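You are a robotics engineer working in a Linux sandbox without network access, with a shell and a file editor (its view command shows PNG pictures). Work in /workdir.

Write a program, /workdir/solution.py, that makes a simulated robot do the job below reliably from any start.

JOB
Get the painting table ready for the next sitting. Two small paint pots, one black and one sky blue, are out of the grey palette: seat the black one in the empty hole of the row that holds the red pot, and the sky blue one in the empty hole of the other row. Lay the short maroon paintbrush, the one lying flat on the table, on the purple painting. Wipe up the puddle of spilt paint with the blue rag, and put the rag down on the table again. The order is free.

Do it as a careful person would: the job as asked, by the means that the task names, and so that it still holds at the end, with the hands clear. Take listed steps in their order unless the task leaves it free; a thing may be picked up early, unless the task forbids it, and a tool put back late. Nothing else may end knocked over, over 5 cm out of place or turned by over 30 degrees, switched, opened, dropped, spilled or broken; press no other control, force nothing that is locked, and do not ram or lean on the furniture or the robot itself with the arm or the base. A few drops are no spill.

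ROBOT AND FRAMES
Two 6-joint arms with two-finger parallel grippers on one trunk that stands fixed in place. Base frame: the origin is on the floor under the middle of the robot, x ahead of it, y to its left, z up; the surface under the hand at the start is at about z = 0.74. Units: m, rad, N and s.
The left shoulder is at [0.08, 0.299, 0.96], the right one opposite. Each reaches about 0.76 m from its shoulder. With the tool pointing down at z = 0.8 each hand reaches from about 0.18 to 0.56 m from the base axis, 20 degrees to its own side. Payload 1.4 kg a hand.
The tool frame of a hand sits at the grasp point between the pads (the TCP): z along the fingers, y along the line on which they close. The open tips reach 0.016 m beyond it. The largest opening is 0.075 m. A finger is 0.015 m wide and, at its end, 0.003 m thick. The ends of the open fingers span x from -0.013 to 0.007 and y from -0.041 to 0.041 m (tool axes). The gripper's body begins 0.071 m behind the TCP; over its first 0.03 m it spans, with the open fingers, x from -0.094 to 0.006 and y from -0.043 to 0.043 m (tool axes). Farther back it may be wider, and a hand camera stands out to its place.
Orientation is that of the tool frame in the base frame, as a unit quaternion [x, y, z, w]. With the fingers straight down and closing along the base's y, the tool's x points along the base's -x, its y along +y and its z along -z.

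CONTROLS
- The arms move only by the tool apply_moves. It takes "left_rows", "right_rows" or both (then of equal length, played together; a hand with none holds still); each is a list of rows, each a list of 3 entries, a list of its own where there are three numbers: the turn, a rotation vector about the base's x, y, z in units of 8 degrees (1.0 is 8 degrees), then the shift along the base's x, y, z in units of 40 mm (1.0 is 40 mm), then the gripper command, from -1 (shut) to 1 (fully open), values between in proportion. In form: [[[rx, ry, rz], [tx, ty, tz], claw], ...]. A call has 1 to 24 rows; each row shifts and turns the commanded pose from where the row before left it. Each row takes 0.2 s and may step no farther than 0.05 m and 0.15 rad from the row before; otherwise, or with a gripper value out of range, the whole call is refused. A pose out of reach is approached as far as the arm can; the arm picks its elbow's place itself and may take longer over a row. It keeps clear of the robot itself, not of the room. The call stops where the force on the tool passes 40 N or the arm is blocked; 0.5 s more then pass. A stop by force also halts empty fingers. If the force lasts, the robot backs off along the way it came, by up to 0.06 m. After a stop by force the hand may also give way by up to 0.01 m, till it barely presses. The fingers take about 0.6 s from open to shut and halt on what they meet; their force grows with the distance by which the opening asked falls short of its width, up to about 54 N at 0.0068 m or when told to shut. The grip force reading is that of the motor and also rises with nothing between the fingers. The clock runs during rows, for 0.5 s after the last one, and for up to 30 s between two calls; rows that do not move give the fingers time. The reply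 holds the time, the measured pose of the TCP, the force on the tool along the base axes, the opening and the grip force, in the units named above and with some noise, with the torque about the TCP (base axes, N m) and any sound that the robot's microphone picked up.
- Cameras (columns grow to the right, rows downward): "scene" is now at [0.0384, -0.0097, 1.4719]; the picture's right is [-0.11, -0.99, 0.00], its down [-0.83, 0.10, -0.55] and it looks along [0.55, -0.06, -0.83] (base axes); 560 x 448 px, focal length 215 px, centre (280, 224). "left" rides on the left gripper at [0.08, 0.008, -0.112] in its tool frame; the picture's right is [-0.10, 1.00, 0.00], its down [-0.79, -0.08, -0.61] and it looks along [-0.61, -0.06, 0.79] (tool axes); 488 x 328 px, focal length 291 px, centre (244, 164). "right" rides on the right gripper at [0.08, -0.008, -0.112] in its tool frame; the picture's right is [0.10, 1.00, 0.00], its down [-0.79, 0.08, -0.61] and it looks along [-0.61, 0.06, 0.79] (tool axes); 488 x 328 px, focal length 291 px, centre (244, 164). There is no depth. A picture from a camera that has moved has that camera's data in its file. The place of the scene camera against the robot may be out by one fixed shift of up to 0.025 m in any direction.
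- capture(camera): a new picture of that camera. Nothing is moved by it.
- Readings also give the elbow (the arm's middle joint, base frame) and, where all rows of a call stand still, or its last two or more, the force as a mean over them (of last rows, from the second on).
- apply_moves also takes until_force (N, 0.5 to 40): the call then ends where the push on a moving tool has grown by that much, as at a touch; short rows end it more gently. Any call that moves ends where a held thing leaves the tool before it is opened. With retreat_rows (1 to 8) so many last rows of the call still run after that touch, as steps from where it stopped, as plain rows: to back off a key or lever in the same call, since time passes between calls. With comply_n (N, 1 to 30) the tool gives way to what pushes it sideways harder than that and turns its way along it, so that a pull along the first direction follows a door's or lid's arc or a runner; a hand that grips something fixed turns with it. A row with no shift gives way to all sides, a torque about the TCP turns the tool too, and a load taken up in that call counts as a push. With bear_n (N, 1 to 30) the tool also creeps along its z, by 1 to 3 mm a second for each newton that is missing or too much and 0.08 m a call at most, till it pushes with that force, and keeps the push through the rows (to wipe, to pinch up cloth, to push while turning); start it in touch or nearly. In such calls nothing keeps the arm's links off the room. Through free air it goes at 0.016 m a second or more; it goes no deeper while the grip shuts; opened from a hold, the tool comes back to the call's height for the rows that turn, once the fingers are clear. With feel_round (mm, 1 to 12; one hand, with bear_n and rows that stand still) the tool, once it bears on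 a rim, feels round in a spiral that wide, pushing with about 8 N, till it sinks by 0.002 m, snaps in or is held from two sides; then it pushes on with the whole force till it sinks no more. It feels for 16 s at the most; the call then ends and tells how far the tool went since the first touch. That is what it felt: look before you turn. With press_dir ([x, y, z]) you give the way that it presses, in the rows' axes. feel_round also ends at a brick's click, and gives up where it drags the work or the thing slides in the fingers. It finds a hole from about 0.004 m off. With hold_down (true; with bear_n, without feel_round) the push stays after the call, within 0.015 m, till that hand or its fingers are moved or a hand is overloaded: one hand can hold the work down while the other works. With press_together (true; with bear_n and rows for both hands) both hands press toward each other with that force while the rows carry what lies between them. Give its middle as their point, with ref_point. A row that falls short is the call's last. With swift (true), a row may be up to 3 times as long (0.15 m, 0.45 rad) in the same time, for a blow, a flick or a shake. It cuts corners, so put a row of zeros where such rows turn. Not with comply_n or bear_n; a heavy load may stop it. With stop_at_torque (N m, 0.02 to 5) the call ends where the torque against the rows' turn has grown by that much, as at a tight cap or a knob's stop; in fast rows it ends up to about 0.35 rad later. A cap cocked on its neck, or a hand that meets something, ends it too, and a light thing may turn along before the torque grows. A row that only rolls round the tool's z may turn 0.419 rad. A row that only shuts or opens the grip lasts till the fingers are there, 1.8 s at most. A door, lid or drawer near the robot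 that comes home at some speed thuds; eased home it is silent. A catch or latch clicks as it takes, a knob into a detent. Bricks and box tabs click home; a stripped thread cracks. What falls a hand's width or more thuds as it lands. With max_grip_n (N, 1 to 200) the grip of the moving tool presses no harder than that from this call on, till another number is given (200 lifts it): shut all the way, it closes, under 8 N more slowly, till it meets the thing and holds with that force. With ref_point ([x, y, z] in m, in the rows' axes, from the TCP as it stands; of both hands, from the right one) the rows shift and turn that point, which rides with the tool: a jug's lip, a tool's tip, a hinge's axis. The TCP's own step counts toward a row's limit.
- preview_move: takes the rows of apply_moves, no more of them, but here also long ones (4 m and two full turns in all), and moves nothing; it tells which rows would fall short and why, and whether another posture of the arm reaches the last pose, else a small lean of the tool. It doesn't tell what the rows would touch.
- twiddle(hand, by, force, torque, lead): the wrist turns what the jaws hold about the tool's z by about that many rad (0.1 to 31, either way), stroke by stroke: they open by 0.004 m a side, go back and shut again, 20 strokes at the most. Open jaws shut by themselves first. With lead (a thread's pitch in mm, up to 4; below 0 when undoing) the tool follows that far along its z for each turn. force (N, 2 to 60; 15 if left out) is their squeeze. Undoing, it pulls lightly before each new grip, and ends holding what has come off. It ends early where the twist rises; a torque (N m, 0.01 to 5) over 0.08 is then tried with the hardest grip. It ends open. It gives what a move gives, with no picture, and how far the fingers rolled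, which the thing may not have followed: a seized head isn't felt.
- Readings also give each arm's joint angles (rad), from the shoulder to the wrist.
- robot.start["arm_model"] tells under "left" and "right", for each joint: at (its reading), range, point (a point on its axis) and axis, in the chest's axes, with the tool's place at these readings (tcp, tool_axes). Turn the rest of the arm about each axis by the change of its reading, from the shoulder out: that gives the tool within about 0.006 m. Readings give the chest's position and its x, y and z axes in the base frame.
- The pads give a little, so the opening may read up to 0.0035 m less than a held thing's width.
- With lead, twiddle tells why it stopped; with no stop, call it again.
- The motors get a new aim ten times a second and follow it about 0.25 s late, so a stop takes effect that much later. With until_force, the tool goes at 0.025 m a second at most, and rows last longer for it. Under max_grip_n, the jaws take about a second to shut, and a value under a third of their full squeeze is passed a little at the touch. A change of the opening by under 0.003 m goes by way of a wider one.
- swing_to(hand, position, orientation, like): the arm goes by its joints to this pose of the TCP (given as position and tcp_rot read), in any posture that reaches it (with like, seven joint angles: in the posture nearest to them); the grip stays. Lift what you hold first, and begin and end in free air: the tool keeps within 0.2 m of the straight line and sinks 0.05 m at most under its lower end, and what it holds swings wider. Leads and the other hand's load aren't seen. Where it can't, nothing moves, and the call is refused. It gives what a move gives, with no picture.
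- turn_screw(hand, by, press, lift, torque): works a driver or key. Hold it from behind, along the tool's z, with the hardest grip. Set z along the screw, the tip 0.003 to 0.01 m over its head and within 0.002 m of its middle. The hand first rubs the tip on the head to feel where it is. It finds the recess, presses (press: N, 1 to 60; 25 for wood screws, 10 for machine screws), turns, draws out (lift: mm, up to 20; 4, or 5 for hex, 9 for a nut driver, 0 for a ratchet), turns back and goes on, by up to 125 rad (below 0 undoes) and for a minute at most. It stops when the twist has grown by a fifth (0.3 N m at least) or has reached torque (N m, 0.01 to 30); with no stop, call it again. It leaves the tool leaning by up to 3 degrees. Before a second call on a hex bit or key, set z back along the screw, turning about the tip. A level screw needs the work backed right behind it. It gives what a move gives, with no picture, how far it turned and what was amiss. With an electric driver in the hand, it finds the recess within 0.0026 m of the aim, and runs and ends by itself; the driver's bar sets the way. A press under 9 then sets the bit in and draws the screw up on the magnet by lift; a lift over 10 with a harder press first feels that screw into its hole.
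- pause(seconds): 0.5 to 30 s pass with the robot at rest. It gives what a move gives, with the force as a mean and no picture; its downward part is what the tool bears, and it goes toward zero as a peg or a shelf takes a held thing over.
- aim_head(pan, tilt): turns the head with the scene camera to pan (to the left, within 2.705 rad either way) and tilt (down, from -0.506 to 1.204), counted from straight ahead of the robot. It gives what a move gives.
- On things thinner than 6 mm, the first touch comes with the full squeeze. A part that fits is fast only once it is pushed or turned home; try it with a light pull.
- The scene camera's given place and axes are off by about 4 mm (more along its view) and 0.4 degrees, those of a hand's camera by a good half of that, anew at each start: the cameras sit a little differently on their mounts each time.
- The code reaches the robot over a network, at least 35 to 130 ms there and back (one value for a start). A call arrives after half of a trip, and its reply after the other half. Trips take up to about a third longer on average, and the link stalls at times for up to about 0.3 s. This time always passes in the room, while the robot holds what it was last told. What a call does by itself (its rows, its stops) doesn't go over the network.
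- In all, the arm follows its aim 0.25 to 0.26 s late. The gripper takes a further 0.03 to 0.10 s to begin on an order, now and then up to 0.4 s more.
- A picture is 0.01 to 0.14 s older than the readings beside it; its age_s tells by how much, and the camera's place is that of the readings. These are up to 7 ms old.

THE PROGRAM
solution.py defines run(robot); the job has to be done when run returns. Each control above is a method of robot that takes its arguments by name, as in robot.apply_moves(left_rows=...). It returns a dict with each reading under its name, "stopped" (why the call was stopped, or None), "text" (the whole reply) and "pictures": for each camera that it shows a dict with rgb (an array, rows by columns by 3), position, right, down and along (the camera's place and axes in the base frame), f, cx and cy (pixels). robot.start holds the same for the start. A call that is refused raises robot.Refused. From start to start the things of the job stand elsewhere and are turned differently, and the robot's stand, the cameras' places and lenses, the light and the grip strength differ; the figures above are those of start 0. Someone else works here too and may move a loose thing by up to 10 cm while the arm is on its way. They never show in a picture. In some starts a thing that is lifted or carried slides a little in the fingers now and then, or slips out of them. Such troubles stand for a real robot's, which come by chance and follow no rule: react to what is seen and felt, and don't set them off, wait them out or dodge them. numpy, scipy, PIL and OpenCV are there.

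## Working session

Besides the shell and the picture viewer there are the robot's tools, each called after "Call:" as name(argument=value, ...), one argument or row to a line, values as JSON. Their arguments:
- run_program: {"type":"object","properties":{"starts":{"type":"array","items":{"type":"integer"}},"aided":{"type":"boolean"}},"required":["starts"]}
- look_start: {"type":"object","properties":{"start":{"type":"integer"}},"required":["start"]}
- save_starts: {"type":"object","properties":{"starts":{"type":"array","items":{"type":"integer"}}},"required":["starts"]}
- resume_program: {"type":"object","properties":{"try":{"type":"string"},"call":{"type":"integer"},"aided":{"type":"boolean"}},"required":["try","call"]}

Start 0 reads:
clock: 0.0
left_position: [0.2695, 0.2874, 0.9701]
left_tcp_rot: [0.005, 1.0, 0.003, 0.0]
left_ft_force: [-0.5, -0.3, -0.6]
left_torque: [0.03, 0.02, 0.01]
left_gripper_width: 0.0753
left_finger_force: 0.1
left_joint angles: [0.054, -0.07, 0.0, 1.93, 1.279, 1.576, 0.044]
left_elbow: [0.0617, 0.3005, 1.2246]
right_position: [0.271, 0.0353, 0.9582]
right_tcp_rot: [-0.002, 1.0, 0.001, 0.003]
right_ft_force: [0.8, -0.2, 0.7]
right_torque: [0.0, -0.02, 0.02]
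right_gripper_width: 0.0751
right_finger_force: 0.1
right_joint angles: [0.923, 0.599, 0.0, 1.131, 1.407, 1.576, 0.92]
right_elbow: [0.1627, -0.1704, 1.18]
chest position: [0.0, -0.0001, 0.9601]
chest axes: [[1.0, -0.0004, 0.0], [0.0004, 1.0, 0.0], [0.0, 0.0, 1.0]]
head pan, tilt: [-0.113, 0.986]
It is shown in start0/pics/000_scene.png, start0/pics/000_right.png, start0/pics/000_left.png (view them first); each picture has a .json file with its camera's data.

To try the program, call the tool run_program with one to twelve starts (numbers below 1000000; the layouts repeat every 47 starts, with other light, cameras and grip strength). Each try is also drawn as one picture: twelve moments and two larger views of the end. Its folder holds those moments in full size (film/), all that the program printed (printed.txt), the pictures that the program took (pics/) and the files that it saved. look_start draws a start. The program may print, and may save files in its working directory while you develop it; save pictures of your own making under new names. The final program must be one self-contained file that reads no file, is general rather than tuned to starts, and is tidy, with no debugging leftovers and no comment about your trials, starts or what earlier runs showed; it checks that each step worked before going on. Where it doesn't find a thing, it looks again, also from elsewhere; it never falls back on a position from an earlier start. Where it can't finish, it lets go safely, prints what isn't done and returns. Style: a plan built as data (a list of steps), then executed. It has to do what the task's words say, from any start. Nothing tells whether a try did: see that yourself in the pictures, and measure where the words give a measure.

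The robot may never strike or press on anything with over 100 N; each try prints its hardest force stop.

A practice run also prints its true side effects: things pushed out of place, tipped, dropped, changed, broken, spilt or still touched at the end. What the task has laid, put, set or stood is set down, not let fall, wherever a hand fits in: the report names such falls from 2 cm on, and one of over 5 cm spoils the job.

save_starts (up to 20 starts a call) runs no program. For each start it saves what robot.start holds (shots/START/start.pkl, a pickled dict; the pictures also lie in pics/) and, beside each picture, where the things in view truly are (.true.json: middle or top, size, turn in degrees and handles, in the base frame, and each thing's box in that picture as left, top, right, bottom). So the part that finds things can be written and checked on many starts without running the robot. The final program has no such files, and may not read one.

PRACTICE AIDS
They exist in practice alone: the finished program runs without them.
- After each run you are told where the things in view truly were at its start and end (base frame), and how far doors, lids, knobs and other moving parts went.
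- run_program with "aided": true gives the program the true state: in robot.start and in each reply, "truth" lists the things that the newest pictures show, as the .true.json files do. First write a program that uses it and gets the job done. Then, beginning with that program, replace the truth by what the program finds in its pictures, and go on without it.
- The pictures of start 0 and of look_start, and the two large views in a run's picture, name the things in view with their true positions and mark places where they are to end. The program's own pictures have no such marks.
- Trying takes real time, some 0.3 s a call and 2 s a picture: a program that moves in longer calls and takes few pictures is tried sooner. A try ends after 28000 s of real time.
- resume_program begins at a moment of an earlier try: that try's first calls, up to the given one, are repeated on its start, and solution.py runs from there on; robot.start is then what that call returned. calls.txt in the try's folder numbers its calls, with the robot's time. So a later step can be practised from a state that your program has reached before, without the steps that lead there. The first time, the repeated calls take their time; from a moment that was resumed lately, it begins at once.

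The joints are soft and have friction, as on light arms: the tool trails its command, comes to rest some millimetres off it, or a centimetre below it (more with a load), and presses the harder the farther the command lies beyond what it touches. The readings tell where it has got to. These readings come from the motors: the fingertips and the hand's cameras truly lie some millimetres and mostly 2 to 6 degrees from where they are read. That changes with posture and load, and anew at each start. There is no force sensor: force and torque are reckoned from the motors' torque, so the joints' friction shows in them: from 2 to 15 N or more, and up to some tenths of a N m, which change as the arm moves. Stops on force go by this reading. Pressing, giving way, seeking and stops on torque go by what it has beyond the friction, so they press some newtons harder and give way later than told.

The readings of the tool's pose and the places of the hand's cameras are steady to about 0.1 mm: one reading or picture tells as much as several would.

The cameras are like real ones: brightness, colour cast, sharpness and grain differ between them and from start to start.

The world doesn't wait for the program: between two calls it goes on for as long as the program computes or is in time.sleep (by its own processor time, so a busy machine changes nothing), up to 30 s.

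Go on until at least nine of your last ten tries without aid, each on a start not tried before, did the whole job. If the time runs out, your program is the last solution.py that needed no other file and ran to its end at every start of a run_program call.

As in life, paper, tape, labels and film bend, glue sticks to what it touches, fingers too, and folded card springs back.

```bash
cd /workdir; ls -laR . | head -50; cat start0/pics/*.json; nproc; free -g; python3 -c "import cv2, scipy, numpy, sys; print(cv2.__version__, scipy.__version__, numpy.__version__, sys.version)"; pip list 2>/dev/null
```

```text
.:
total 16
drwxr-xr-x  4 agent agent 4096 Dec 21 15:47 .
drwxr-xr-x 22 root  root  4096 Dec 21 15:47 ..
drwxr-xr-x  2 agent agent 4096 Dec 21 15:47 pics
drwxr-xr-x  3 agent agent 4096 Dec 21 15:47 start0

./pics:
total 8
drwxr-xr-x 2 agent agent 4096 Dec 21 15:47 .
drwxr-xr-x 4 agent agent 4096 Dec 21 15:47 ..

./start0:
total 12
drwxr-xr-x 3 agent agent 4096 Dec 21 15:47 .
drwxr-xr-x 4 agent agent 4096 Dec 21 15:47 ..
drwxr-xr-x 2 agent agent 4096 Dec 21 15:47 pics

./start0/pics:
total 872
drwxr-xr-x 2 agent agent   4096 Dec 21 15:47 .
drwxr-xr-x 3 agent agent   4096 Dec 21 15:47 ..
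-rw-r--r-- 1 agent agent    197 Jan  1  1970 000_left.json
-rw-r--r-- 1 agent agent 227382 Jan  1  1970 000_left.png
-rw-r--r-- 1 agent agent    195 Jan  1  1970 000_right.json
-rw-r--r-- 1 agent agent 221974 Jan  1  1970 000_right.png
-rw-r--r-- 1 agent agent    200 Jan  1  1970 000_scene.json
-rw-r--r-- 1 agent agent 417652 Jan  1  1970 000_scene.png
{"position": [0.1891, 0.2953, 1.0821], "right": [0.1089, 0.994, 0.0059], "down": [0.7862, -0.0898, 0.6115], "along": [0.6083, -0.062, -0.7913], "f": 291.1, "cx": 244.0, "cy": 164.0, "age_s": 0.108}{"position": [0.191, 0.0277, 1.0695], "right": [-0.1001, 0.995, 0.0008], "down": [0.783, 0.0783, 0.6171], "along": [0.6139, 0.0624, -0.7869], "f": 291.1, "cx": 244.0, "cy": 164.0, "age_s": 0.115}{"position": [0.0384, -0.0097, 1.4719], "right": [-0.1143, -0.9934, 0.0], "down": [-0.8282, 0.0953, -0.5522], "along": [0.5486, -0.0631, -0.8337], "f": 214.9, "cx": 280.0, "cy": 224.0, "age_s": 0.126}2
               total        used        free      shared  buff/cache   available
Mem:               3           0           3           0           0           3
Swap:              0           0           0
4.12.0 1.16.1 2.3.5 3.13.15 (main, Aug  5 2026, 12:25:43) [GCC 15.3.0]
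```

View /workdir/start0/pics/000_scene.png

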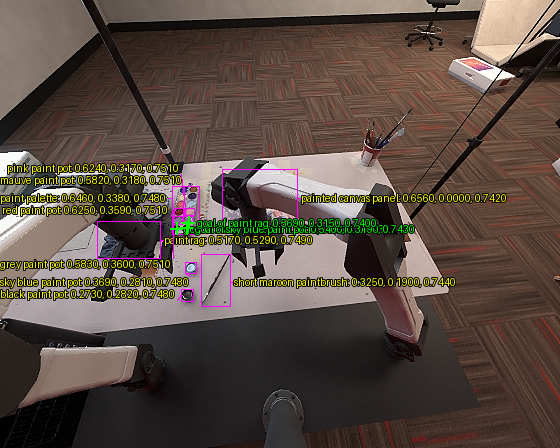

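View /workdir/start0/pics/000_right.png

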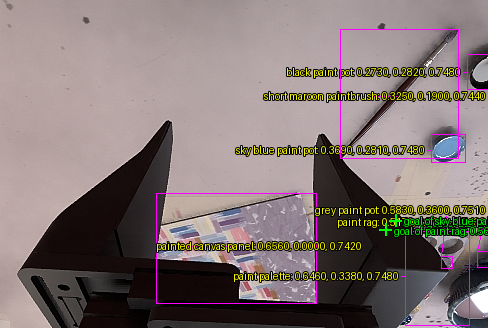

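View /workdir/start0/pics/000_left.png

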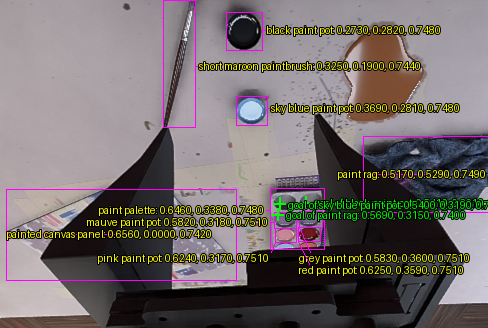

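Call:
save_starts(
  starts=[0,1,2,3,4,5,6,7,8,9,10,11,12,13,14,15,16,17,18,19],
)

```text
shots/0: start.pkl, pics/000_scene.true.json, pics/000_right.true.json, pics/000_left.true.json
shots/1: start.pkl, pics/000_scene.true.json, pics/000_right.true.json, pics/000_left.true.json
shots/2: start.pkl, pics/000_scene.true.json, pics/000_right.true.json, pics/000_left.true.json
shots/3: start.pkl, pics/000_scene.true.json, pics/000_right.true.json, pics/000_left.true.json
shots/4: start.pkl, pics/000_scene.true.json, pics/000_right.true.json, pics/000_left.true.json
shots/5: start.pkl, pics/000_scene.true.json, pics/000_right.true.json, pics/000_left.true.json
shots/6: start.pkl, pics/000_scene.true.json, pics/000_right.true.json, pics/000_left.true.json
shots/7: start.pkl, pics/000_scene.true.json, pics/000_right.true.json, pics/000_left.true.json
shots/8: start.pkl, pics/000_scene.true.json, pics/000_right.true.json, pics/000_left.true.json
shots/9: start.pkl, pics/000_scene.true.json, pics/000_right.true.json, pics/000_left.true.json
shots/10: start.pkl, pics/000_scene.true.json, pics/000_right.true.json, pics/000_left.true.json
shots/11: start.pkl, pics/000_scene.true.json, pics/000_right.true.json, pics/000_left.true.json
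shots/12: start.pkl, pics/000_scene.true.json, pics/000_right.true.json, pics/000_left.true.json
shots/13: start.pkl, pics/000_scene.true.json, pics/000_right.true.json, pics/000_left.true.json
shots/14: start.pkl, pics/000_scene.true.json, pics/000_right.true.json, pics/000_left.true.json
shots/15: start.pkl, pics/000_scene.true.json, pics/000_right.true.json, pics/000_left.true.json
shots/16: start.pkl, pics/000_scene.true.json, pics/000_right.true.json, pics/000_left.true.json
shots/17: start.pkl, pics/000_scene.true.json, pics/000_right.true.json, pics/000_left.true.json
shots/18: start.pkl, pics/000_scene.true.json, pics/000_right.true.json, pics/000_left.true.json
shots/19: start.pkl, pics/000_scene.true.json, pics/000_right.true.json, pics/000_left.true.json
```

```bash
cd /workdir; ls shots/0 shots/0/pics; cat shots/0/pics/000_scene.true.json; python3 -c "
import pickle
s=pickle.load(open('shots/0/start.pkl','rb'))
for k,v in s.items():
    if k=='pictures':
        for c,p in v.items(): print(c,{a:(b if a!='rgb' else b.shape) for a,b in p.items()})
    else: print(k,':',v)
"
```

```text
shots/0:
pics
start.pkl

shots/0/pics:
000_left.json
000_left.png
000_left.true.json
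000_right.json
000_right.png
000_right.true.json
000_scene.json
000_scene.png
000_scene.true.json
{"time_s": 0.0, "things": [{"name": "black paint pot", "centre": [0.273, 0.282, 0.748], "size": [0.038, 0.038, 0.015], "yaw": -115.0, "tilt": 0, "foot_top_z": [0.74, 0.755], "box": [181, 289, 193, 301]}, {"name": "near right palette socket", "top": [0.541, 0.361, 0.743], "size": [0.037, 0.037], "yaw": 180.0}, {"name": "sky blue paint pot", "centre": [0.369, 0.281, 0.748], "size": [0.038, 0.038, 0.015], "yaw": 10.0, "tilt": 0, "foot_top_z": [0.74, 0.755], "box": [185, 262, 196, 273]}, {"name": "far right palette socket", "top": [0.54, 0.319, 0.743], "size": [0.037, 0.037], "yaw": 180.0}, {"name": "short maroon paintbrush", "centre": [0.325, 0.19, 0.744], "size": [0.2, 0.009, 0.009], "yaw": 154.0, "tilt": 1, "foot_top_z": [0.738, 0.751], "box": [201, 254, 230, 306]}, {"name": "painted canvas panel", "centre": [0.656, 0.0, 0.742], "size": [0.283, 0.349, 0.004], "yaw": 21.0, "tilt": 0, "foot_top_z": [0.74, 0.744], "box": [222, 169, 297, 228]}, {"name": "paint rag", "centre": [0.517, 0.529, 0.749], "corners": [[0.451, 0.433, 0.754], [0.589, 0.434, 0.75], [0.586, 0.622, 0.743], [0.45, 0.63, 0.748]], "top_z": 0.761, "box": [97, 221, 160, 258]}, {"name": "painting table", "top": [0.569, 0.315, 0.74], "size": [0.722, 1.79], "yaw": 180.0}, {"name": "mauve paint pot", "centre": [0.582, 0.318, 0.751], "size": [0.038, 0.038, 0.015], "yaw": 5.0, "tilt": 0, "foot_top_z": [0.743, 0.759], "box": [183, 216, 193, 223]}, {"name": "grey paint pot", "centre": [0.583, 0.36, 0.751], "size": [0.038, 0.038, 0.015], "yaw": -32.0, "tilt": 0, "foot_top_z": [0.743, 0.759], "box": [173, 216, 182, 224]}, {"name": "pink paint pot", "centre": [0.624, 0.317, 0.751], "size": [0.038, 0.038, 0.015], "yaw": -32.0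, "tilt": 0, "foot_top_z": [0.743, 0.759], "box": [185, 208, 194, 215]}, {"name": "red paint pot", "centre": [0.625, 0.359, 0.751], "size": [0.038, 0.038, 0.015], "yaw": -69.0, "tilt": 0, "foot_top_z": [0.743, 0.759], "box": [174, 208, 184, 216]}, {"name": "paint palette", "centre": [0.646, 0.338, 0.748], "size": [0.256, 0.089, 0.014], "yaw": 179.0, "tilt": 0, "foot_top_z": [0.742, 0.755], "box": [172, 186, 199, 234]}]}stopped : None
text : clock: 0.0
left_position: [0.2695, 0.2874, 0.9701]
left_tcp_rot: [0.005, 1.0, 0.003, 0.0]
left_ft_force: [-0.5, -0.3, -0.6]
left_torque: [0.03, 0.02, 0.01]
left_gripper_width: 0.0753
left_finger_force: 0.1
left_joint angles: [0.054, -0.07, 0.0, 1.93, 1.279, 1.576, 0.044]
left_elbow: [0.0617, 0.3005, 1.2246]
right_position: [0.271, 0.0353, 0.9582]
right_tcp_rot: [-0.002, 1.0, 0.001, 0.003]
right_ft_force: [0.8, -0.2, 0.7]
right_torque: [0.0, -0.02, 0.02]
right_gripper_width: 0.0751
right_finger_force: 0.1
right_joint angles: [0.923, 0.599, 0.0, 1.131, 1.407, 1.576, 0.92]
right_elbow: [0.1627, -0.1704, 1.18]
chest position: [0.0, -0.0001, 0.9601]
chest axes: [[1.0, -0.0004, 0.0], [0.0004, 1.0, 0.0], [0.0, 0.0, 1.0]]
head pan, tilt: [-0.113, 0.986]
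clock : 0.0
left_position : [0.2695, 0.2874, 0.9701]
left_tcp_rot : [0.005, 1.0, 0.003, 0.0]
left_ft_force : [-0.5, -0.3, -0.6]
left_torque : [0.03, 0.02, 0.01]
left_gripper_width : 0.0753
left_finger_force : 0.1
left_joint angles : [0.054, -0.07, 0.0, 1.93, 1.279, 1.576, 0.044]
left_elbow : [0.0617, 0.3005, 1.2246]
right_position : [0.271, 0.0353, 0.9582]
right_tcp_rot : [-0.002, 1.0, 0.001, 0.003]
right_ft_force : [0.8, -0.2, 0.7]
right_torque : [0.0, -0.02, 0.02]
right_gripper_width : 0.0751
right_finger_force : 0.1
right_joint angles : [0.923, 0.599, 0.0, 1.131, 1.407, 1.576, 0.92]
right_elbow : [0.1627, -0.1704, 1.18]
chest position : [0.0, -0.0001, 0.9601]
chest axes : [[1.0, -0.0004, 0.0], [0.0004, 1.0, 0.0], [0.0, 0.0, 1.0]]
head pan, tilt : [-0.113, 0.986]
scene {'position': array([ 0.0384, -0.0097,  1.4719]), 'right': array([-0.1143, -0.9934,  0.    ]), 'down': array([-0.8282,  0.0953, -0.5522]), 'along': array([ 0.5486, -0.0631, -0.8337]), 'f': 214.9, 'cx': 280.0, 'cy': 224.0, 'age_s': 0.126, 'rgb': (448, 560, 3)}
right {'position': array([0.191 , 0.0277, 1.0695]), 'right': array([-1.001e-01,  9.950e-01,  8.000e-04]), 'down': array([0.783 , 0.0783, 0.6171]), 'along': array([ 0.6139,  0.0624, -0.7869]), 'f': 291.1, 'cx': 244.0, 'cy': 164.0, 'age_s': 0.115, 'rgb': (328, 488, 3)}
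left {'position': array([0.1891, 0.2953, 1.0821]), 'right': array([0.1089, 0.994 , 0.0059]), 'down': array([ 0.7862, -0.0898,  0.6115]), 'along': array([ 0.6083, -0.062 , -0.7913]), 'f': 291.1, 'cx': 244.0, 'cy': 164.0, 'age_s': 0.108, 'rgb': (328, 488, 3)}
arm_model : {'left': {'at': [0.05445, -0.06929, 0.0, 1.93121, 1.2795, 1.5769, 0.04398], 'range': [[-2.58309, 3.01942], [-1.53589, 2.05949], [0.0, 0.0], [0.03491, 3.05433], [-1.53589, 1.53589], [0.03491, 3.10669], [-2.05949, 2.05949]], 'point': [[0.06, 0.3, -0.0409], [0.08, 0.2989, 0.0], [0.08, 0.2989, 0.0], [0.0617, 0.2999, 0.2634], [0.3133, 0.2862, 0.2505], [0.3527, 0.284, 0.1765], [0.3133, 0.2864, 0.1412]], 'axis': [[0.0, 0.0, -1.0], [0.0545, 0.9985, 0.0], [0.0, 0.0, 0.0], [0.0545, 0.9985, 0.0], [0.0545, 0.9985, 0.0], [0.9985, -0.0545, 0.0002], [-0.0005, -0.0061, 1.0]], 'slides': [False, False, False, False, False, False, False], 'tcp': [0.2693, 0.2877, 0.0102], 'tool_axes': [[-0.9999, 0.0105, -0.0004], [0.0105, 0.9999, 0.0061], [0.0005, 0.0061, -1.0]]}, 'right': {'at': [0.92258, 0.59795, 0.0, 1.13185, 1.40621, 1.57533, 0.91909], 'range': [[-2.58309, 3.01942], [-1.53589, 2.05949], [0.0, 0.0], [0.03491, 3.05433], [-1.53589, 1.53589], [0.03491, 3.10669], [-2.05949, 2.05949]], 'point': [[0.06, -0.3, -0.0409], [0.0721, -0.284, 0.0], [0.0721, -0.284, 0.0], [0.1618, -0.1656, 0.2182], [0.3135, 0.0349, 0.2387], [0.3377, 0.0667, 0.1649], [0.3141, 0.0352, 0.1294]], 'axis': [[0.0, 0.0, 1.0], [-0.7972, 0.6037, 0.0], [0.0, 0.0, 0.0], [-0.7972, 0.6037, 0.0], [-0.7972, 0.6037, 0.0], [-0.6037, -0.7972, -0.0057], [0.0071, 0.0018, -1.0]], 'slides': [False, False, False, False, False, False, False], 'tcp': [0.271, 0.0353, -0.0019], 'tool_axes': [[-1.0, -0.0036, -0.0071], [-0.0036, 1.0, 0.0017], [0.0071, 0.0018, -1.0]]}}
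```

```bash
cd /workdir; mkdir -p tmp; cat > tools.py <<'E'
import pickle, json, numpy as np, cv2
def load(s): return pickle.load(open(f'/workdir/shots/{s}/start.pkl','rb'))
def truth(s):
    d={}
    for c in ['scene','left','right']:
        for t in json.load(open(f'/workdir/shots/{s}/pics/000_{c}.true.json'))['things']:
            d.setdefault(t['name'],t)
    return d
def save(name,rgb): cv2.imwrite(name,np.ascontiguousarray(rgb[...,::-1]))
def grid(ims,n):
    h=max(i.shape[0] for i in ims); w=max(i.shape[1] for i in ims)
    rows=(len(ims)+n-1)//n
    o=np.zeros((rows*h,n*w,3),np.uint8)
    for k,i in enumerate(ims):
        o[k//n*h:k//n*h+i.shape[0],k%n*w:k%n*w+i.shape[1]]=i
    return o
E
python3 -c "
from tools import *
for s in range(20):
    t=truth(s); st=load(s)
    print('---',s, st['left_position'], st['right_position'], st['head pan, tilt'], st['chest position'], st['pictures']['scene']['f'], st['pictures']['left']['f'])
    for k,v in t.items():
        if 'pot' in k and not ('black' in k or 'sky' in k or 'red' in k): continue
        print('   ',k,v.get('centre',v.get('top')),v.get('size'),v.get('yaw'))
s=load(0)
save('tmp/a.png',cv2.resize(s['pictures']['scene']['rgb'],None,fx=2.5,fy=2.5,interpolation=cv2.INTER_CUBIC))
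save('tmp/b.png',cv2.resize(s['pictures']['left']['rgb'],None,fx=2.5,fy=2.5,interpolation=cv2.INTER_CUBIC))
"
```

```text
--- 0 [0.2695, 0.2874, 0.9701] [0.271, 0.0353, 0.9582] [-0.113, 0.986] [0.0, -0.0001, 0.9601] 214.9 291.1
    black paint pot [0.273, 0.282, 0.748] [0.038, 0.038, 0.015] -115.0
    near right palette socket [0.541, 0.361, 0.743] [0.037, 0.037] 180.0
    sky blue paint pot [0.369, 0.281, 0.748] [0.038, 0.038, 0.015] 10.0
    far right palette socket [0.54, 0.319, 0.743] [0.037, 0.037] 180.0
    short maroon paintbrush [0.325, 0.19, 0.744] [0.2, 0.009, 0.009] 154.0
    painted canvas panel [0.656, 0.0, 0.742] [0.283, 0.349, 0.004] 21.0
    paint rag [0.517, 0.529, 0.749] None None
    painting table [0.569, 0.315, 0.74] [0.722, 1.79] 180.0
    red paint pot [0.625, 0.359, 0.751] [0.038, 0.038, 0.015] -69.0
    paint palette [0.646, 0.338, 0.748] [0.256, 0.089, 0.014] 179.0
--- 1 [0.3577, 0.4182, 0.9336] [0.2719, 0.0009, 0.9337] [-0.061, 1.15] [0.0001, 0.0, 0.96] 223.6 291.1
    black paint pot [0.203, 0.373, 0.748] [0.038, 0.038, 0.015] 90.0
    near right palette socket [0.491, 0.361, 0.743] [0.037, 0.037] 180.0
    sky blue paint pot [0.304, 0.203, 0.748] [0.038, 0.038, 0.015] -87.0
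    far right palette socket [0.49, 0.319, 0.743] [0.037, 0.037] 180.0
    short maroon paintbrush [0.251, 0.019, 0.744] [0.2, 0.009, 0.009] -149.0
    painted canvas panel [0.707, 0.033, 0.742] [0.283, 0.349, 0.004] 133.0
    paint rag [0.467, 0.529, 0.749] None None
    painting table [0.519, 0.315, 0.74] [0.722, 1.79] 180.0
    red paint pot [0.575, 0.359, 0.751] [0.038, 0.038, 0.015] -69.0
    rinse bowl [0.591, 0.463, 0.766] [0.151, 0.135, 0.048] -145.0
    paint palette [0.596, 0.338, 0.748] [0.256, 0.089, 0.014] 179.0
--- 2 [0.2736, 0.3225, 0.9332] [0.2732, 0.0004, 0.9331] [-0.185, 1.159] [0.0001, -0.0001, 0.96] 250.0 291.1
    black paint pot [0.25, 0.329, 0.748] [0.038, 0.038, 0.015] -107.0
    near right palette socket [0.541, 0.311, 0.743] [0.037, 0.037] 180.0
    sky blue paint pot [0.339, 0.095, 0.748] [0.038, 0.038, 0.015] -106.0
    far right palette socket [0.54, 0.269, 0.743] [0.037, 0.037] 180.0
    short maroon paintbrush [0.293, -0.056, 0.744] [0.2, 0.009, 0.009] -165.0
    painted canvas panel [0.682, -0.104, 0.742] [0.283, 0.349, 0.004] 9.0
    paint rag [0.517, 0.479, 0.749] None None
    painting table [0.569, 0.265, 0.74] [0.722, 1.79] 180.0
    red paint pot [0.625, 0.309, 0.751] [0.038, 0.038, 0.015] -69.0
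    paint palette [0.646, 0.288, 0.748] [0.256, 0.089, 0.014] 179.0
    rinse bowl [0.641, 0.413, 0.766] [0.151, 0.135, 0.048] -145.0
--- 3 [0.3246, 0.0745, 0.935] [0.3616, -0.2774, 0.9334] [-0.963, 1.042] [0.0003, -0.0001, 0.96] 228.5 291.1
    black paint pot [0.508, -0.049, 0.748] [0.038, 0.038, 0.015] 10.0
    near right palette socket [0.567, -0.127, 0.743] [0.037, 0.037] 135.0
    sky blue paint pot [0.338, -0.004, 0.748] [0.038, 0.038, 0.015] 56.0
    far right palette socket [0.537, -0.156, 0.743] [0.037, 0.037] 135.0
    short maroon paintbrush [0.232, -0.228, 0.744] [0.2, 0.009, 0.009] 173.0
    painted canvas panel [0.371, -0.476, 0.742] [0.283, 0.349, 0.004] -29.0
    paint rag [0.669, 0.009, 0.749] None None
    painting table [0.554, -0.18, 0.74] [0.722, 1.79] 135.0
    paint palette [0.625, -0.217, 0.748] [0.256, 0.089, 0.014] 134.0
    red paint pot [0.625, -0.188, 0.751] [0.038, 0.038, 0.015] -114.0
--- 4 [0.2799, 0.4401, 1.032] [0.3588, -0.1629, 0.9342] [-0.799, 0.934] [-0.0001, -0.0, 0.9599] 232.5 291.1
    black paint pot [0.477, 0.032, 0.748] [0.038, 0.038, 0.015] -145.0
    near right palette socket [0.638, -0.056, 0.743] [0.037, 0.037] 135.0
    sky blue paint pot [0.357, 0.057, 0.748] [0.038, 0.038, 0.015] 53.0
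    far right palette socket [0.608, -0.085, 0.743] [0.037, 0.037] 135.0
    short maroon paintbrush [0.322, -0.181, 0.744] [0.2, 0.009, 0.009] 145.0
    painted canvas panel [0.585, -0.465, 0.742] [0.283, 0.349, 0.004] 55.0
    paint rag [0.74, 0.08, 0.749] None None
    painting table [0.625, -0.109, 0.74] [0.722, 1.79] 135.0
    tablet [0.571, 0.541, 1.034] [0.236, 0.168, 0.009] 137.0
    paint palette [0.695, -0.147, 0.748] [0.256, 0.089, 0.014] 134.0
    red paint pot [0.696, -0.117, 0.751] [0.038, 0.038, 0.015] -114.0
--- 5 [0.2621, 0.081, 0.9893] [0.3162, -0.2321, 0.9883] [-0.806, 1.098] [0.0, 0.0, 0.9598] 216.3 291.1
    black paint pot [0.535, -0.053, 0.748] [0.038, 0.038, 0.015] 39.0
    near right palette socket [0.638, -0.056, 0.743] [0.037, 0.037] 135.0
    sky blue paint pot [0.448, -0.125, 0.748] [0.038, 0.038, 0.015] 39.0
    far right palette socket [0.608, -0.085, 0.743] [0.037, 0.037] 135.0
    short maroon paintbrush [0.288, -0.182, 0.744] [0.2, 0.009, 0.009] 126.0
    painted canvas panel [0.523, -0.414, 0.742] [0.283, 0.349, 0.004] 77.0
    paint rag [0.74, 0.08, 0.749] None None
    painting table [0.625, -0.109, 0.74] [0.722, 1.79] 135.0
--- 6 [0.2487, 0.3628, 0.9328] [0.2726, 0.0018, 0.9604] [-0.169, 1.04] [-0.0, -0.0001, 0.9599] 245.6 291.1
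    black paint pot [0.225, 0.228, 0.748] [0.038, 0.038, 0.015] -41.0
    near right palette socket [0.491, 0.311, 0.743] [0.037, 0.037] 180.0
    sky blue paint pot [0.392, 0.23, 0.748] [0.038, 0.038, 0.015] 143.0
    far right palette socket [0.49, 0.269, 0.743] [0.037, 0.037] 180.0
    short maroon paintbrush [0.251, -0.003, 0.744] [0.2, 0.009, 0.009] -174.0
    painted canvas panel [0.671, -0.007, 0.742] [0.283, 0.349, 0.004] -46.0
    paint rag [0.467, 0.479, 0.749] None None
    painting table [0.519, 0.265, 0.74] [0.722, 1.79] 180.0
    red paint pot [0.575, 0.309, 0.751] [0.038, 0.038, 0.015] -69.0
    rinse bowl [0.591, 0.413, 0.766] [0.151, 0.135, 0.048] -145.0
    paint palette [0.596, 0.288, 0.748] [0.256, 0.089, 0.014] 179.0
--- 7 [0.2778, 0.4147, 0.9908] [0.272, 0.0064, 0.9339] [-0.197, 1.012] [-0.0001, -0.0001, 0.9601] 246.3 291.1
    black paint pot [0.281, 0.296, 0.748] [0.038, 0.038, 0.015] -167.0
    near right palette socket [0.491, 0.311, 0.743] [0.037, 0.037] 180.0
    sky blue paint pot [0.312, 0.192, 0.748] [0.038, 0.038, 0.015] 38.0
    far right palette socket [0.49, 0.269, 0.743] [0.037, 0.037] 180.0
    short maroon paintbrush [0.225, -0.05, 0.744] [0.2, 0.009, 0.009] -123.0
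    painted canvas panel [0.601, -0.022, 0.742] [0.283, 0.349, 0.004] -88.0
    paint rag [0.467, 0.479, 0.749] None None
    painting table [0.519, 0.265, 0.74] [0.722, 1.79] 180.0
    rinse bowl [0.591, 0.413, 0.766] [0.151, 0.135, 0.048] -145.0
    red paint pot [0.575, 0.309, 0.751] [0.038, 0.038, 0.015] -69.0
    paint palette [0.596, 0.288, 0.748] [0.256, 0.089, 0.014] 179.0
--- 8 [0.2597, 0.3388, 1.0128] [0.2723, 0.0101, 0.9344] [-0.086, 1.164] [0.0001, -0.0001, 0.9601] 221.2 291.1
    black paint pot [0.367, 0.251, 0.748] [0.038, 0.038, 0.015] 159.0
    near right palette socket [0.541, 0.361, 0.743] [0.037, 0.037] 180.0
    sky blue paint pot [0.273, 0.301, 0.748] [0.038, 0.038, 0.015] 66.0
    far right palette socket [0.54, 0.319, 0.743] [0.037, 0.037] 180.0
    short maroon paintbrush [0.389, 0.112, 0.744] [0.2, 0.009, 0.009] -114.0
    painted canvas panel [0.686, -0.02, 0.742] [0.283, 0.349, 0.004] 142.0
    paint rag [0.517, 0.529, 0.749] None None
    painting table [0.569, 0.315, 0.74] [0.722, 1.79] 180.0
--- 9 [0.313, 0.1177, 0.9709] [0.3346, -0.2087, 0.9797] [-0.737, 1.021] [0.0001, -0.0001, 0.9599] 288.4 291.1
    black paint pot [0.39, 0.098, 0.748] [0.038, 0.038, 0.015] -65.0
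    near right palette socket [0.638, -0.056, 0.743] [0.037, 0.037] 135.0
    sky blue paint pot [0.574, -0.003, 0.748] [0.038, 0.038, 0.015] 168.0
    far right palette socket [0.608, -0.085, 0.743] [0.037, 0.037] 135.0
    short maroon paintbrush [0.263, -0.318, 0.744] [0.2, 0.009, 0.009] -156.0
    painted canvas panel [0.544, -0.438, 0.742] [0.283, 0.349, 0.004] 67.0
    paint rag [0.74, 0.08, 0.749] None None
    painting table [0.625, -0.109, 0.74] [0.722, 1.79] 135.0
    paint palette [0.695, -0.147, 0.748] [0.256, 0.089, 0.014] 134.0
    red paint pot [0.696, -0.117, 0.751] [0.038, 0.038, 0.015] -114.0
--- 10 [0.315, 0.47, 0.9336] [0.2714, 0.0162, 0.9598] [-0.024, 0.904] [0.0, -0.0002, 0.96] 226.6 291.1
    black paint pot [0.407, 0.339, 0.748] [0.038, 0.038, 0.015] -71.0
    near right palette socket [0.541, 0.411, 0.743] [0.037, 0.037] -180.0
    sky blue paint pot [0.412, 0.235, 0.748] [0.038, 0.038, 0.015] -39.0
    far right palette socket [0.54, 0.369, 0.743] [0.037, 0.037] -180.0
    short maroon paintbrush [0.477, -0.032, 0.744] [0.2, 0.009, 0.009] -93.0
    painted canvas panel [0.738, 0.119, 0.742] [0.283, 0.349, 0.004] -65.0
    paint rag [0.517, 0.58, 0.749] None None
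    painting table [0.569, 0.365, 0.74] [0.722, 1.79] -180.0
    red paint pot [0.625, 0.409, 0.751] [0.038, 0.038, 0.015] -69.0
    rinse bowl [0.641, 0.513, 0.766] [0.151, 0.135, 0.048] -145.0
    paint palette [0.646, 0.388, 0.748] [0.256, 0.089, 0.014] 179.0
--- 11 [0.2719, 0.0266, 0.9353] [0.385, -0.3749, 0.9332] [-0.925, 0.976] [-0.0002, -0.0001, 0.96] 278.3 291.1
    black paint pot [0.412, -0.171, 0.748] [0.038, 0.038, 0.015] -24.0
    near right palette socket [0.603, -0.162, 0.743] [0.037, 0.037] 135.0
    sky blue paint pot [0.515, -0.16, 0.748] [0.038, 0.038, 0.015] -44.0
    far right palette socket [0.572, -0.192, 0.743] [0.037, 0.037] 135.0
    short maroon paintbrush [0.259, -0.29, 0.744] [0.2, 0.009, 0.009] -117.0
    painted canvas panel [0.516, -0.472, 0.742] [0.283, 0.349, 0.004] 52.0
    paint rag [0.705, -0.026, 0.749] None None
    painting table [0.59, -0.215, 0.74] [0.722, 1.79] 135.0
    paint palette [0.66, -0.253, 0.748] [0.256, 0.089, 0.014] 134.0
    red paint pot [0.661, -0.223, 0.751] [0.038, 0.038, 0.015] -114.0
--- 12 [0.2779, 0.441, 1.0302] [0.2973, -0.1506, 0.9657] [-0.752, 1.201] [0.0001, -0.0, 0.9601] 237.9 291.1
    black paint pot [0.503, 0.009, 0.748] [0.038, 0.038, 0.015] -31.0
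    near right palette socket [0.638, -0.056, 0.743] [0.037, 0.037] 135.0
    sky blue paint pot [0.406, -0.071, 0.748] [0.038, 0.038, 0.015] -131.0
    far right palette socket [0.608, -0.085, 0.743] [0.037, 0.037] 135.0
    short maroon paintbrush [0.553, -0.05, 0.744] [0.2, 0.009, 0.009] 35.0
    painted canvas panel [0.394, -0.405, 0.742] [0.283, 0.349, 0.004] 135.0
    paint rag [0.74, 0.08, 0.749] None None
    painting table [0.625, -0.109, 0.74] [0.722, 1.79] 135.0
    tablet [0.571, 0.541, 1.034] [0.236, 0.168, 0.009] 136.0
--- 13 [0.3188, 0.0932, 0.9344] [0.313, -0.2421, 0.9338] [-0.862, 1.11] [-0.0002, 0.0, 0.9601] 212.0 291.1
    black paint pot [0.499, -0.011, 0.748] [0.038, 0.038, 0.015] 55.0
    near right palette socket [0.603, -0.092, 0.743] [0.037, 0.037] 135.0
    sky blue paint pot [0.344, -0.052, 0.748] [0.038, 0.038, 0.015] -67.0
    far right palette socket [0.572, -0.121, 0.743] [0.037, 0.037] 135.0
    short maroon paintbrush [0.325, -0.284, 0.744] [0.2, 0.009, 0.009] -134.0
    painted canvas panel [0.527, -0.464, 0.742] [0.283, 0.349, 0.004] 105.0
    paint rag [0.705, 0.044, 0.749] None None
    painting table [0.59, -0.144, 0.74] [0.722, 1.79] 135.0
    paint palette [0.66, -0.182, 0.748] [0.256, 0.089, 0.014] 134.0
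    red paint pot [0.661, -0.152, 0.751] [0.038, 0.038, 0.015] -114.0
--- 14 [0.2707, 0.3563, 0.9618] [0.2698, 0.0414, 0.9341] [-0.017, 0.997] [0.0001, -0.0001, 0.9601] 238.1 291.1
    black paint pot [0.474, 0.393, 0.748] [0.038, 0.038, 0.015] -86.0
    near right palette socket [0.541, 0.411, 0.743] [0.037, 0.037] 180.0
    sky blue paint pot [0.282, 0.298, 0.748] [0.038, 0.038, 0.015] 162.0
    far right palette socket [0.54, 0.369, 0.743] [0.037, 0.037] 180.0
    short maroon paintbrush [0.396, 0.103, 0.744] [0.2, 0.009, 0.009] -77.0
    painted canvas panel [0.659, 0.025, 0.742] [0.283, 0.349, 0.004] -101.0
    paint rag [0.517, 0.579, 0.749] None None
    painting table [0.569, 0.365, 0.74] [0.722, 1.79] 180.0
    red paint pot [0.625, 0.409, 0.751] [0.038, 0.038, 0.015] -69.0
    paint palette [0.646, 0.388, 0.748] [0.256, 0.089, 0.014] 179.0
--- 15 [0.2687, 0.0595, 1.0029] [0.2983, -0.2587, 0.9738] [-0.862, 0.922] [0.0, 0.0, 0.96] 277.6 291.1
    black paint pot [0.488, -0.137, 0.748] [0.038, 0.038, 0.015] -31.0
    near right palette socket [0.603, -0.092, 0.743] [0.037, 0.037] 135.0
    sky blue paint pot [0.397, -0.063, 0.748] [0.038, 0.038, 0.015] -38.0
    far right palette socket [0.572, -0.121, 0.743] [0.037, 0.037] 135.0
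    short maroon paintbrush [0.305, -0.242, 0.744] [0.2, 0.009, 0.009] -83.0
    painted canvas panel [0.547, -0.469, 0.742] [0.283, 0.349, 0.004] -64.0
    paint rag [0.705, 0.044, 0.749] None None
    painting table [0.59, -0.144, 0.74] [0.722, 1.79] 135.0
    paint palette [0.66, -0.182, 0.748] [0.256, 0.089, 0.014] 134.0
    red paint pot [0.661, -0.152, 0.751] [0.038, 0.038, 0.015] -114.0
--- 16 [0.2702, 0.0319, 0.9345] [0.3224, -0.2267, 0.9818] [-0.876, 1.098] [-0.0, -0.0, 0.9599] 226.8 291.1
    black paint pot [0.523, -0.053, 0.748] [0.038, 0.038, 0.015] -66.0
    near right palette socket [0.603, -0.092, 0.743] [0.037, 0.037] 135.0
    sky blue paint pot [0.405, 0.063, 0.748] [0.038, 0.038, 0.015] -60.0
    far right palette socket [0.572, -0.121, 0.743] [0.037, 0.037] 135.0
    short maroon paintbrush [0.244, -0.313, 0.744] [0.2, 0.009, 0.009] 160.0
    painted canvas panel [0.48, -0.496, 0.742] [0.283, 0.349, 0.004] 136.0
    paint rag [0.705, 0.044, 0.749] None None
    painting table [0.59, -0.144, 0.74] [0.722, 1.79] 135.0
    paint palette [0.66, -0.182, 0.748] [0.256, 0.089, 0.014] 134.0
    red paint pot [0.661, -0.152, 0.751] [0.038, 0.038, 0.015] -114.0
--- 17 [0.3205, 0.4018, 0.9804] [0.2689, 0.0475, 0.9338] [-0.115, 1.117] [-0.0001, 0.0, 0.9601] 238.3 291.1
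    black paint pot [0.284, 0.286, 0.748] [0.038, 0.038, 0.015] -43.0
    near right palette socket [0.541, 0.361, 0.743] [0.037, 0.037] 180.0
    sky blue paint pot [0.332, 0.124, 0.748] [0.038, 0.038, 0.015] -174.0
    far right palette socket [0.54, 0.319, 0.743] [0.037, 0.037] 180.0
    short maroon paintbrush [0.25, 0.016, 0.744] [0.2, 0.009, 0.009] -145.0
    painted canvas panel [0.709, 0.078, 0.742] [0.283, 0.349, 0.004] 2.0
    paint rag [0.517, 0.529, 0.749] None None
    painting table [0.569, 0.315, 0.74] [0.722, 1.79] 180.0
    red paint pot [0.625, 0.359, 0.751] [0.038, 0.038, 0.015] -69.0
    rinse bowl [0.641, 0.463, 0.766] [0.151, 0.135, 0.048] -145.0
    paint palette [0.646, 0.338, 0.748] [0.256, 0.089, 0.014] 179.0
--- 18 [0.3149, 0.1081, 0.9344] [0.3537, -0.1748, 0.9343] [-0.852, 1.047] [0.0001, -0.0001, 0.9599] 275.8 291.1
    black paint pot [0.409, 0.113, 0.748] [0.038, 0.038, 0.015] -125.0
    near right palette socket [0.603, -0.092, 0.743] [0.037, 0.037] 135.0
    sky blue paint pot [0.287, -0.031, 0.748] [0.038, 0.038, 0.015] 162.0
    far right palette socket [0.572, -0.121, 0.743] [0.037, 0.037] 135.0
    short maroon paintbrush [0.203, -0.136, 0.744] [0.2, 0.009, 0.009] 125.0
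    painted canvas panel [0.5, -0.446, 0.742] [0.283, 0.349, 0.004] -177.0
    paint rag [0.705, 0.044, 0.749] None None
    painting table [0.59, -0.144, 0.74] [0.722, 1.79] 135.0
    paint palette [0.66, -0.182, 0.748] [0.256, 0.089, 0.014] 134.0
    red paint pot [0.661, -0.152, 0.751] [0.038, 0.038, 0.015] -114.0
--- 19 [0.2755, 0.3404, 0.933] [0.2719, 0.0089, 0.9348] [-0.093, 1.037] [-0.0002, 0.0, 0.96] 218.0 291.1
    black paint pot [0.403, 0.273, 0.748] [0.038, 0.038, 0.015] -10.0
    near right palette socket [0.541, 0.361, 0.743] [0.037, 0.037] 180.0
    sky blue paint pot [0.404, 0.141, 0.748] [0.038, 0.038, 0.015] 89.0
    far right palette socket [0.54, 0.319, 0.743] [0.037, 0.037] 180.0
    short maroon paintbrush [0.312, 0.192, 0.744] [0.2, 0.009, 0.009] 107.0
    painted canvas panel [0.739, 0.068, 0.742] [0.283, 0.349, 0.004] -72.0
    paint rag [0.517, 0.529, 0.749] None None
    painting table [0.569, 0.315, 0.74] [0.722, 1.79] 180.0
    red paint pot [0.625, 0.359, 0.751] [0.038, 0.038, 0.015] -69.0
    paint palette [0.646, 0.338, 0.748] [0.256, 0.089, 0.014] 179.0
    rinse bowl [0.641, 0.463, 0.766] [0.151, 0.135, 0.048] -145.0
```

View /workdir/tmp/a.png

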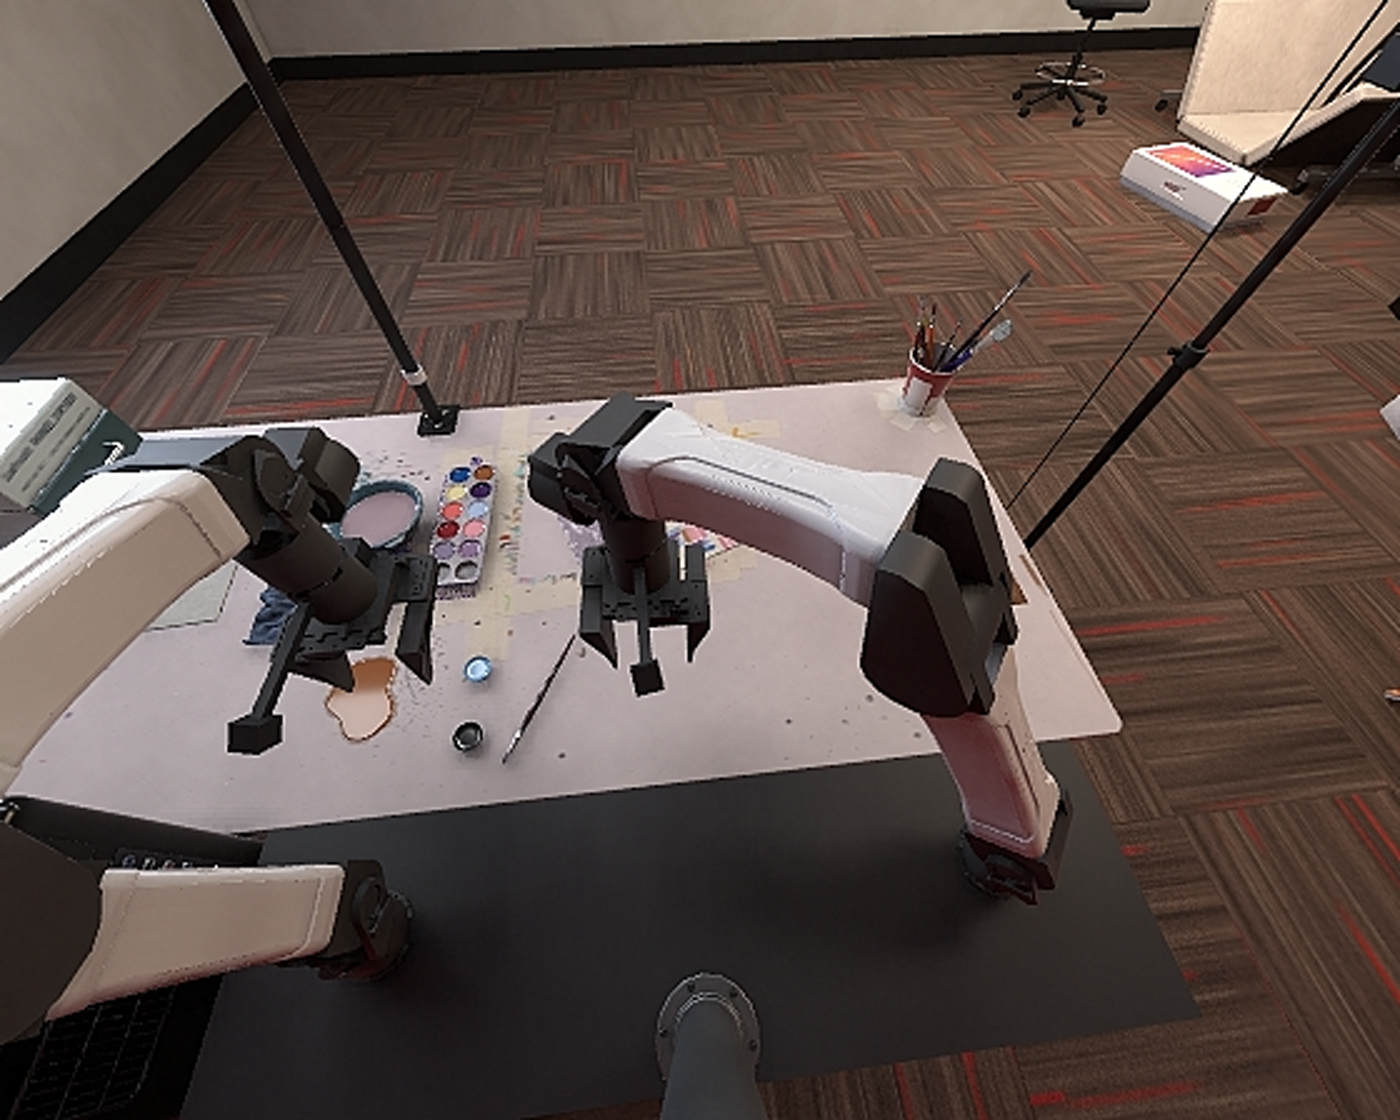

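View /workdir/tmp/b.png

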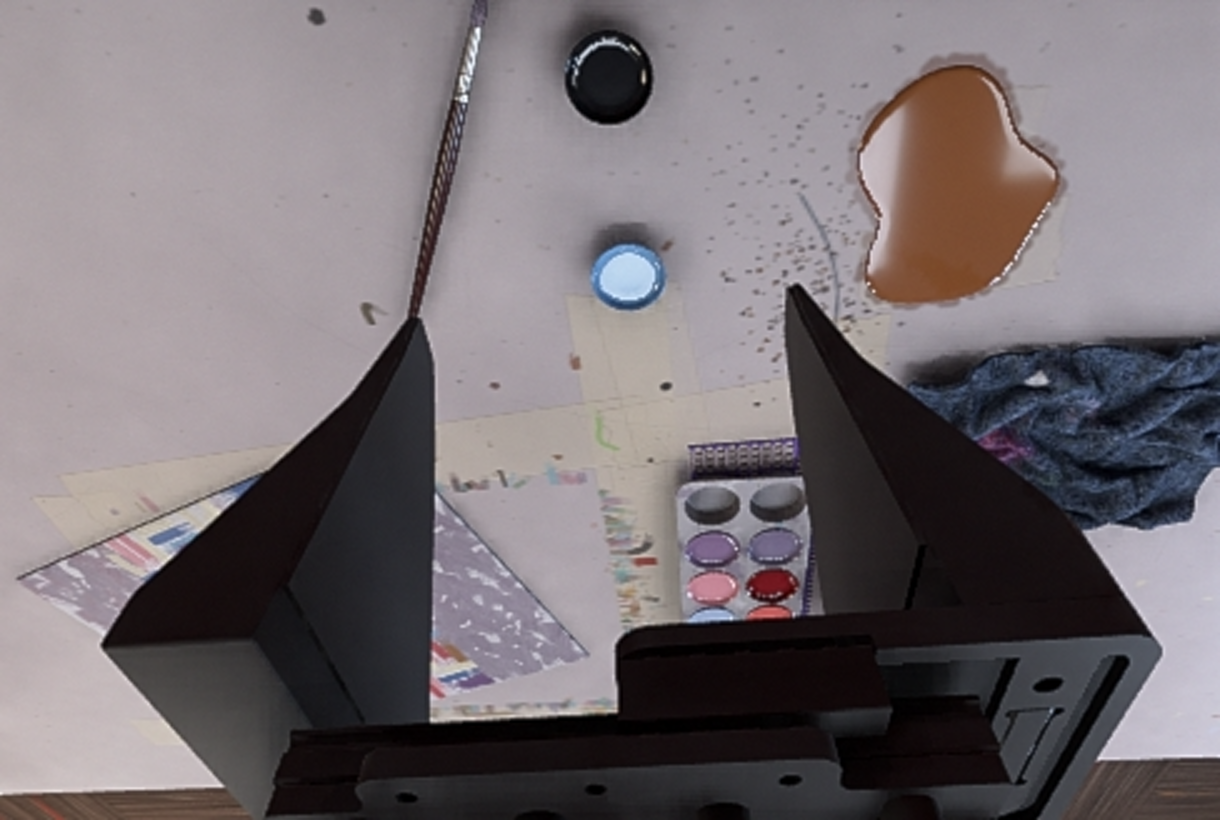

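```bash
cd /workdir; python3 -c "
from tools import *
for g in range(4):
  ims=[]
  for s in range(g*6,min(20,g*6+6)):
    ims.append(load(s)['pictures']['scene']['rgb'])
  save(f'tmp/g{g}.png',grid(ims,3))
ims=[load(s)['pictures']['left']['rgb'] for s in range(20)]
save('tmp/l.png',grid(ims,4))
ims=[load(s)['pictures']['right']['rgb'] for s in range(20)]
save('tmp/r.png',grid(ims,4))
"
```

```text
(no output)
```

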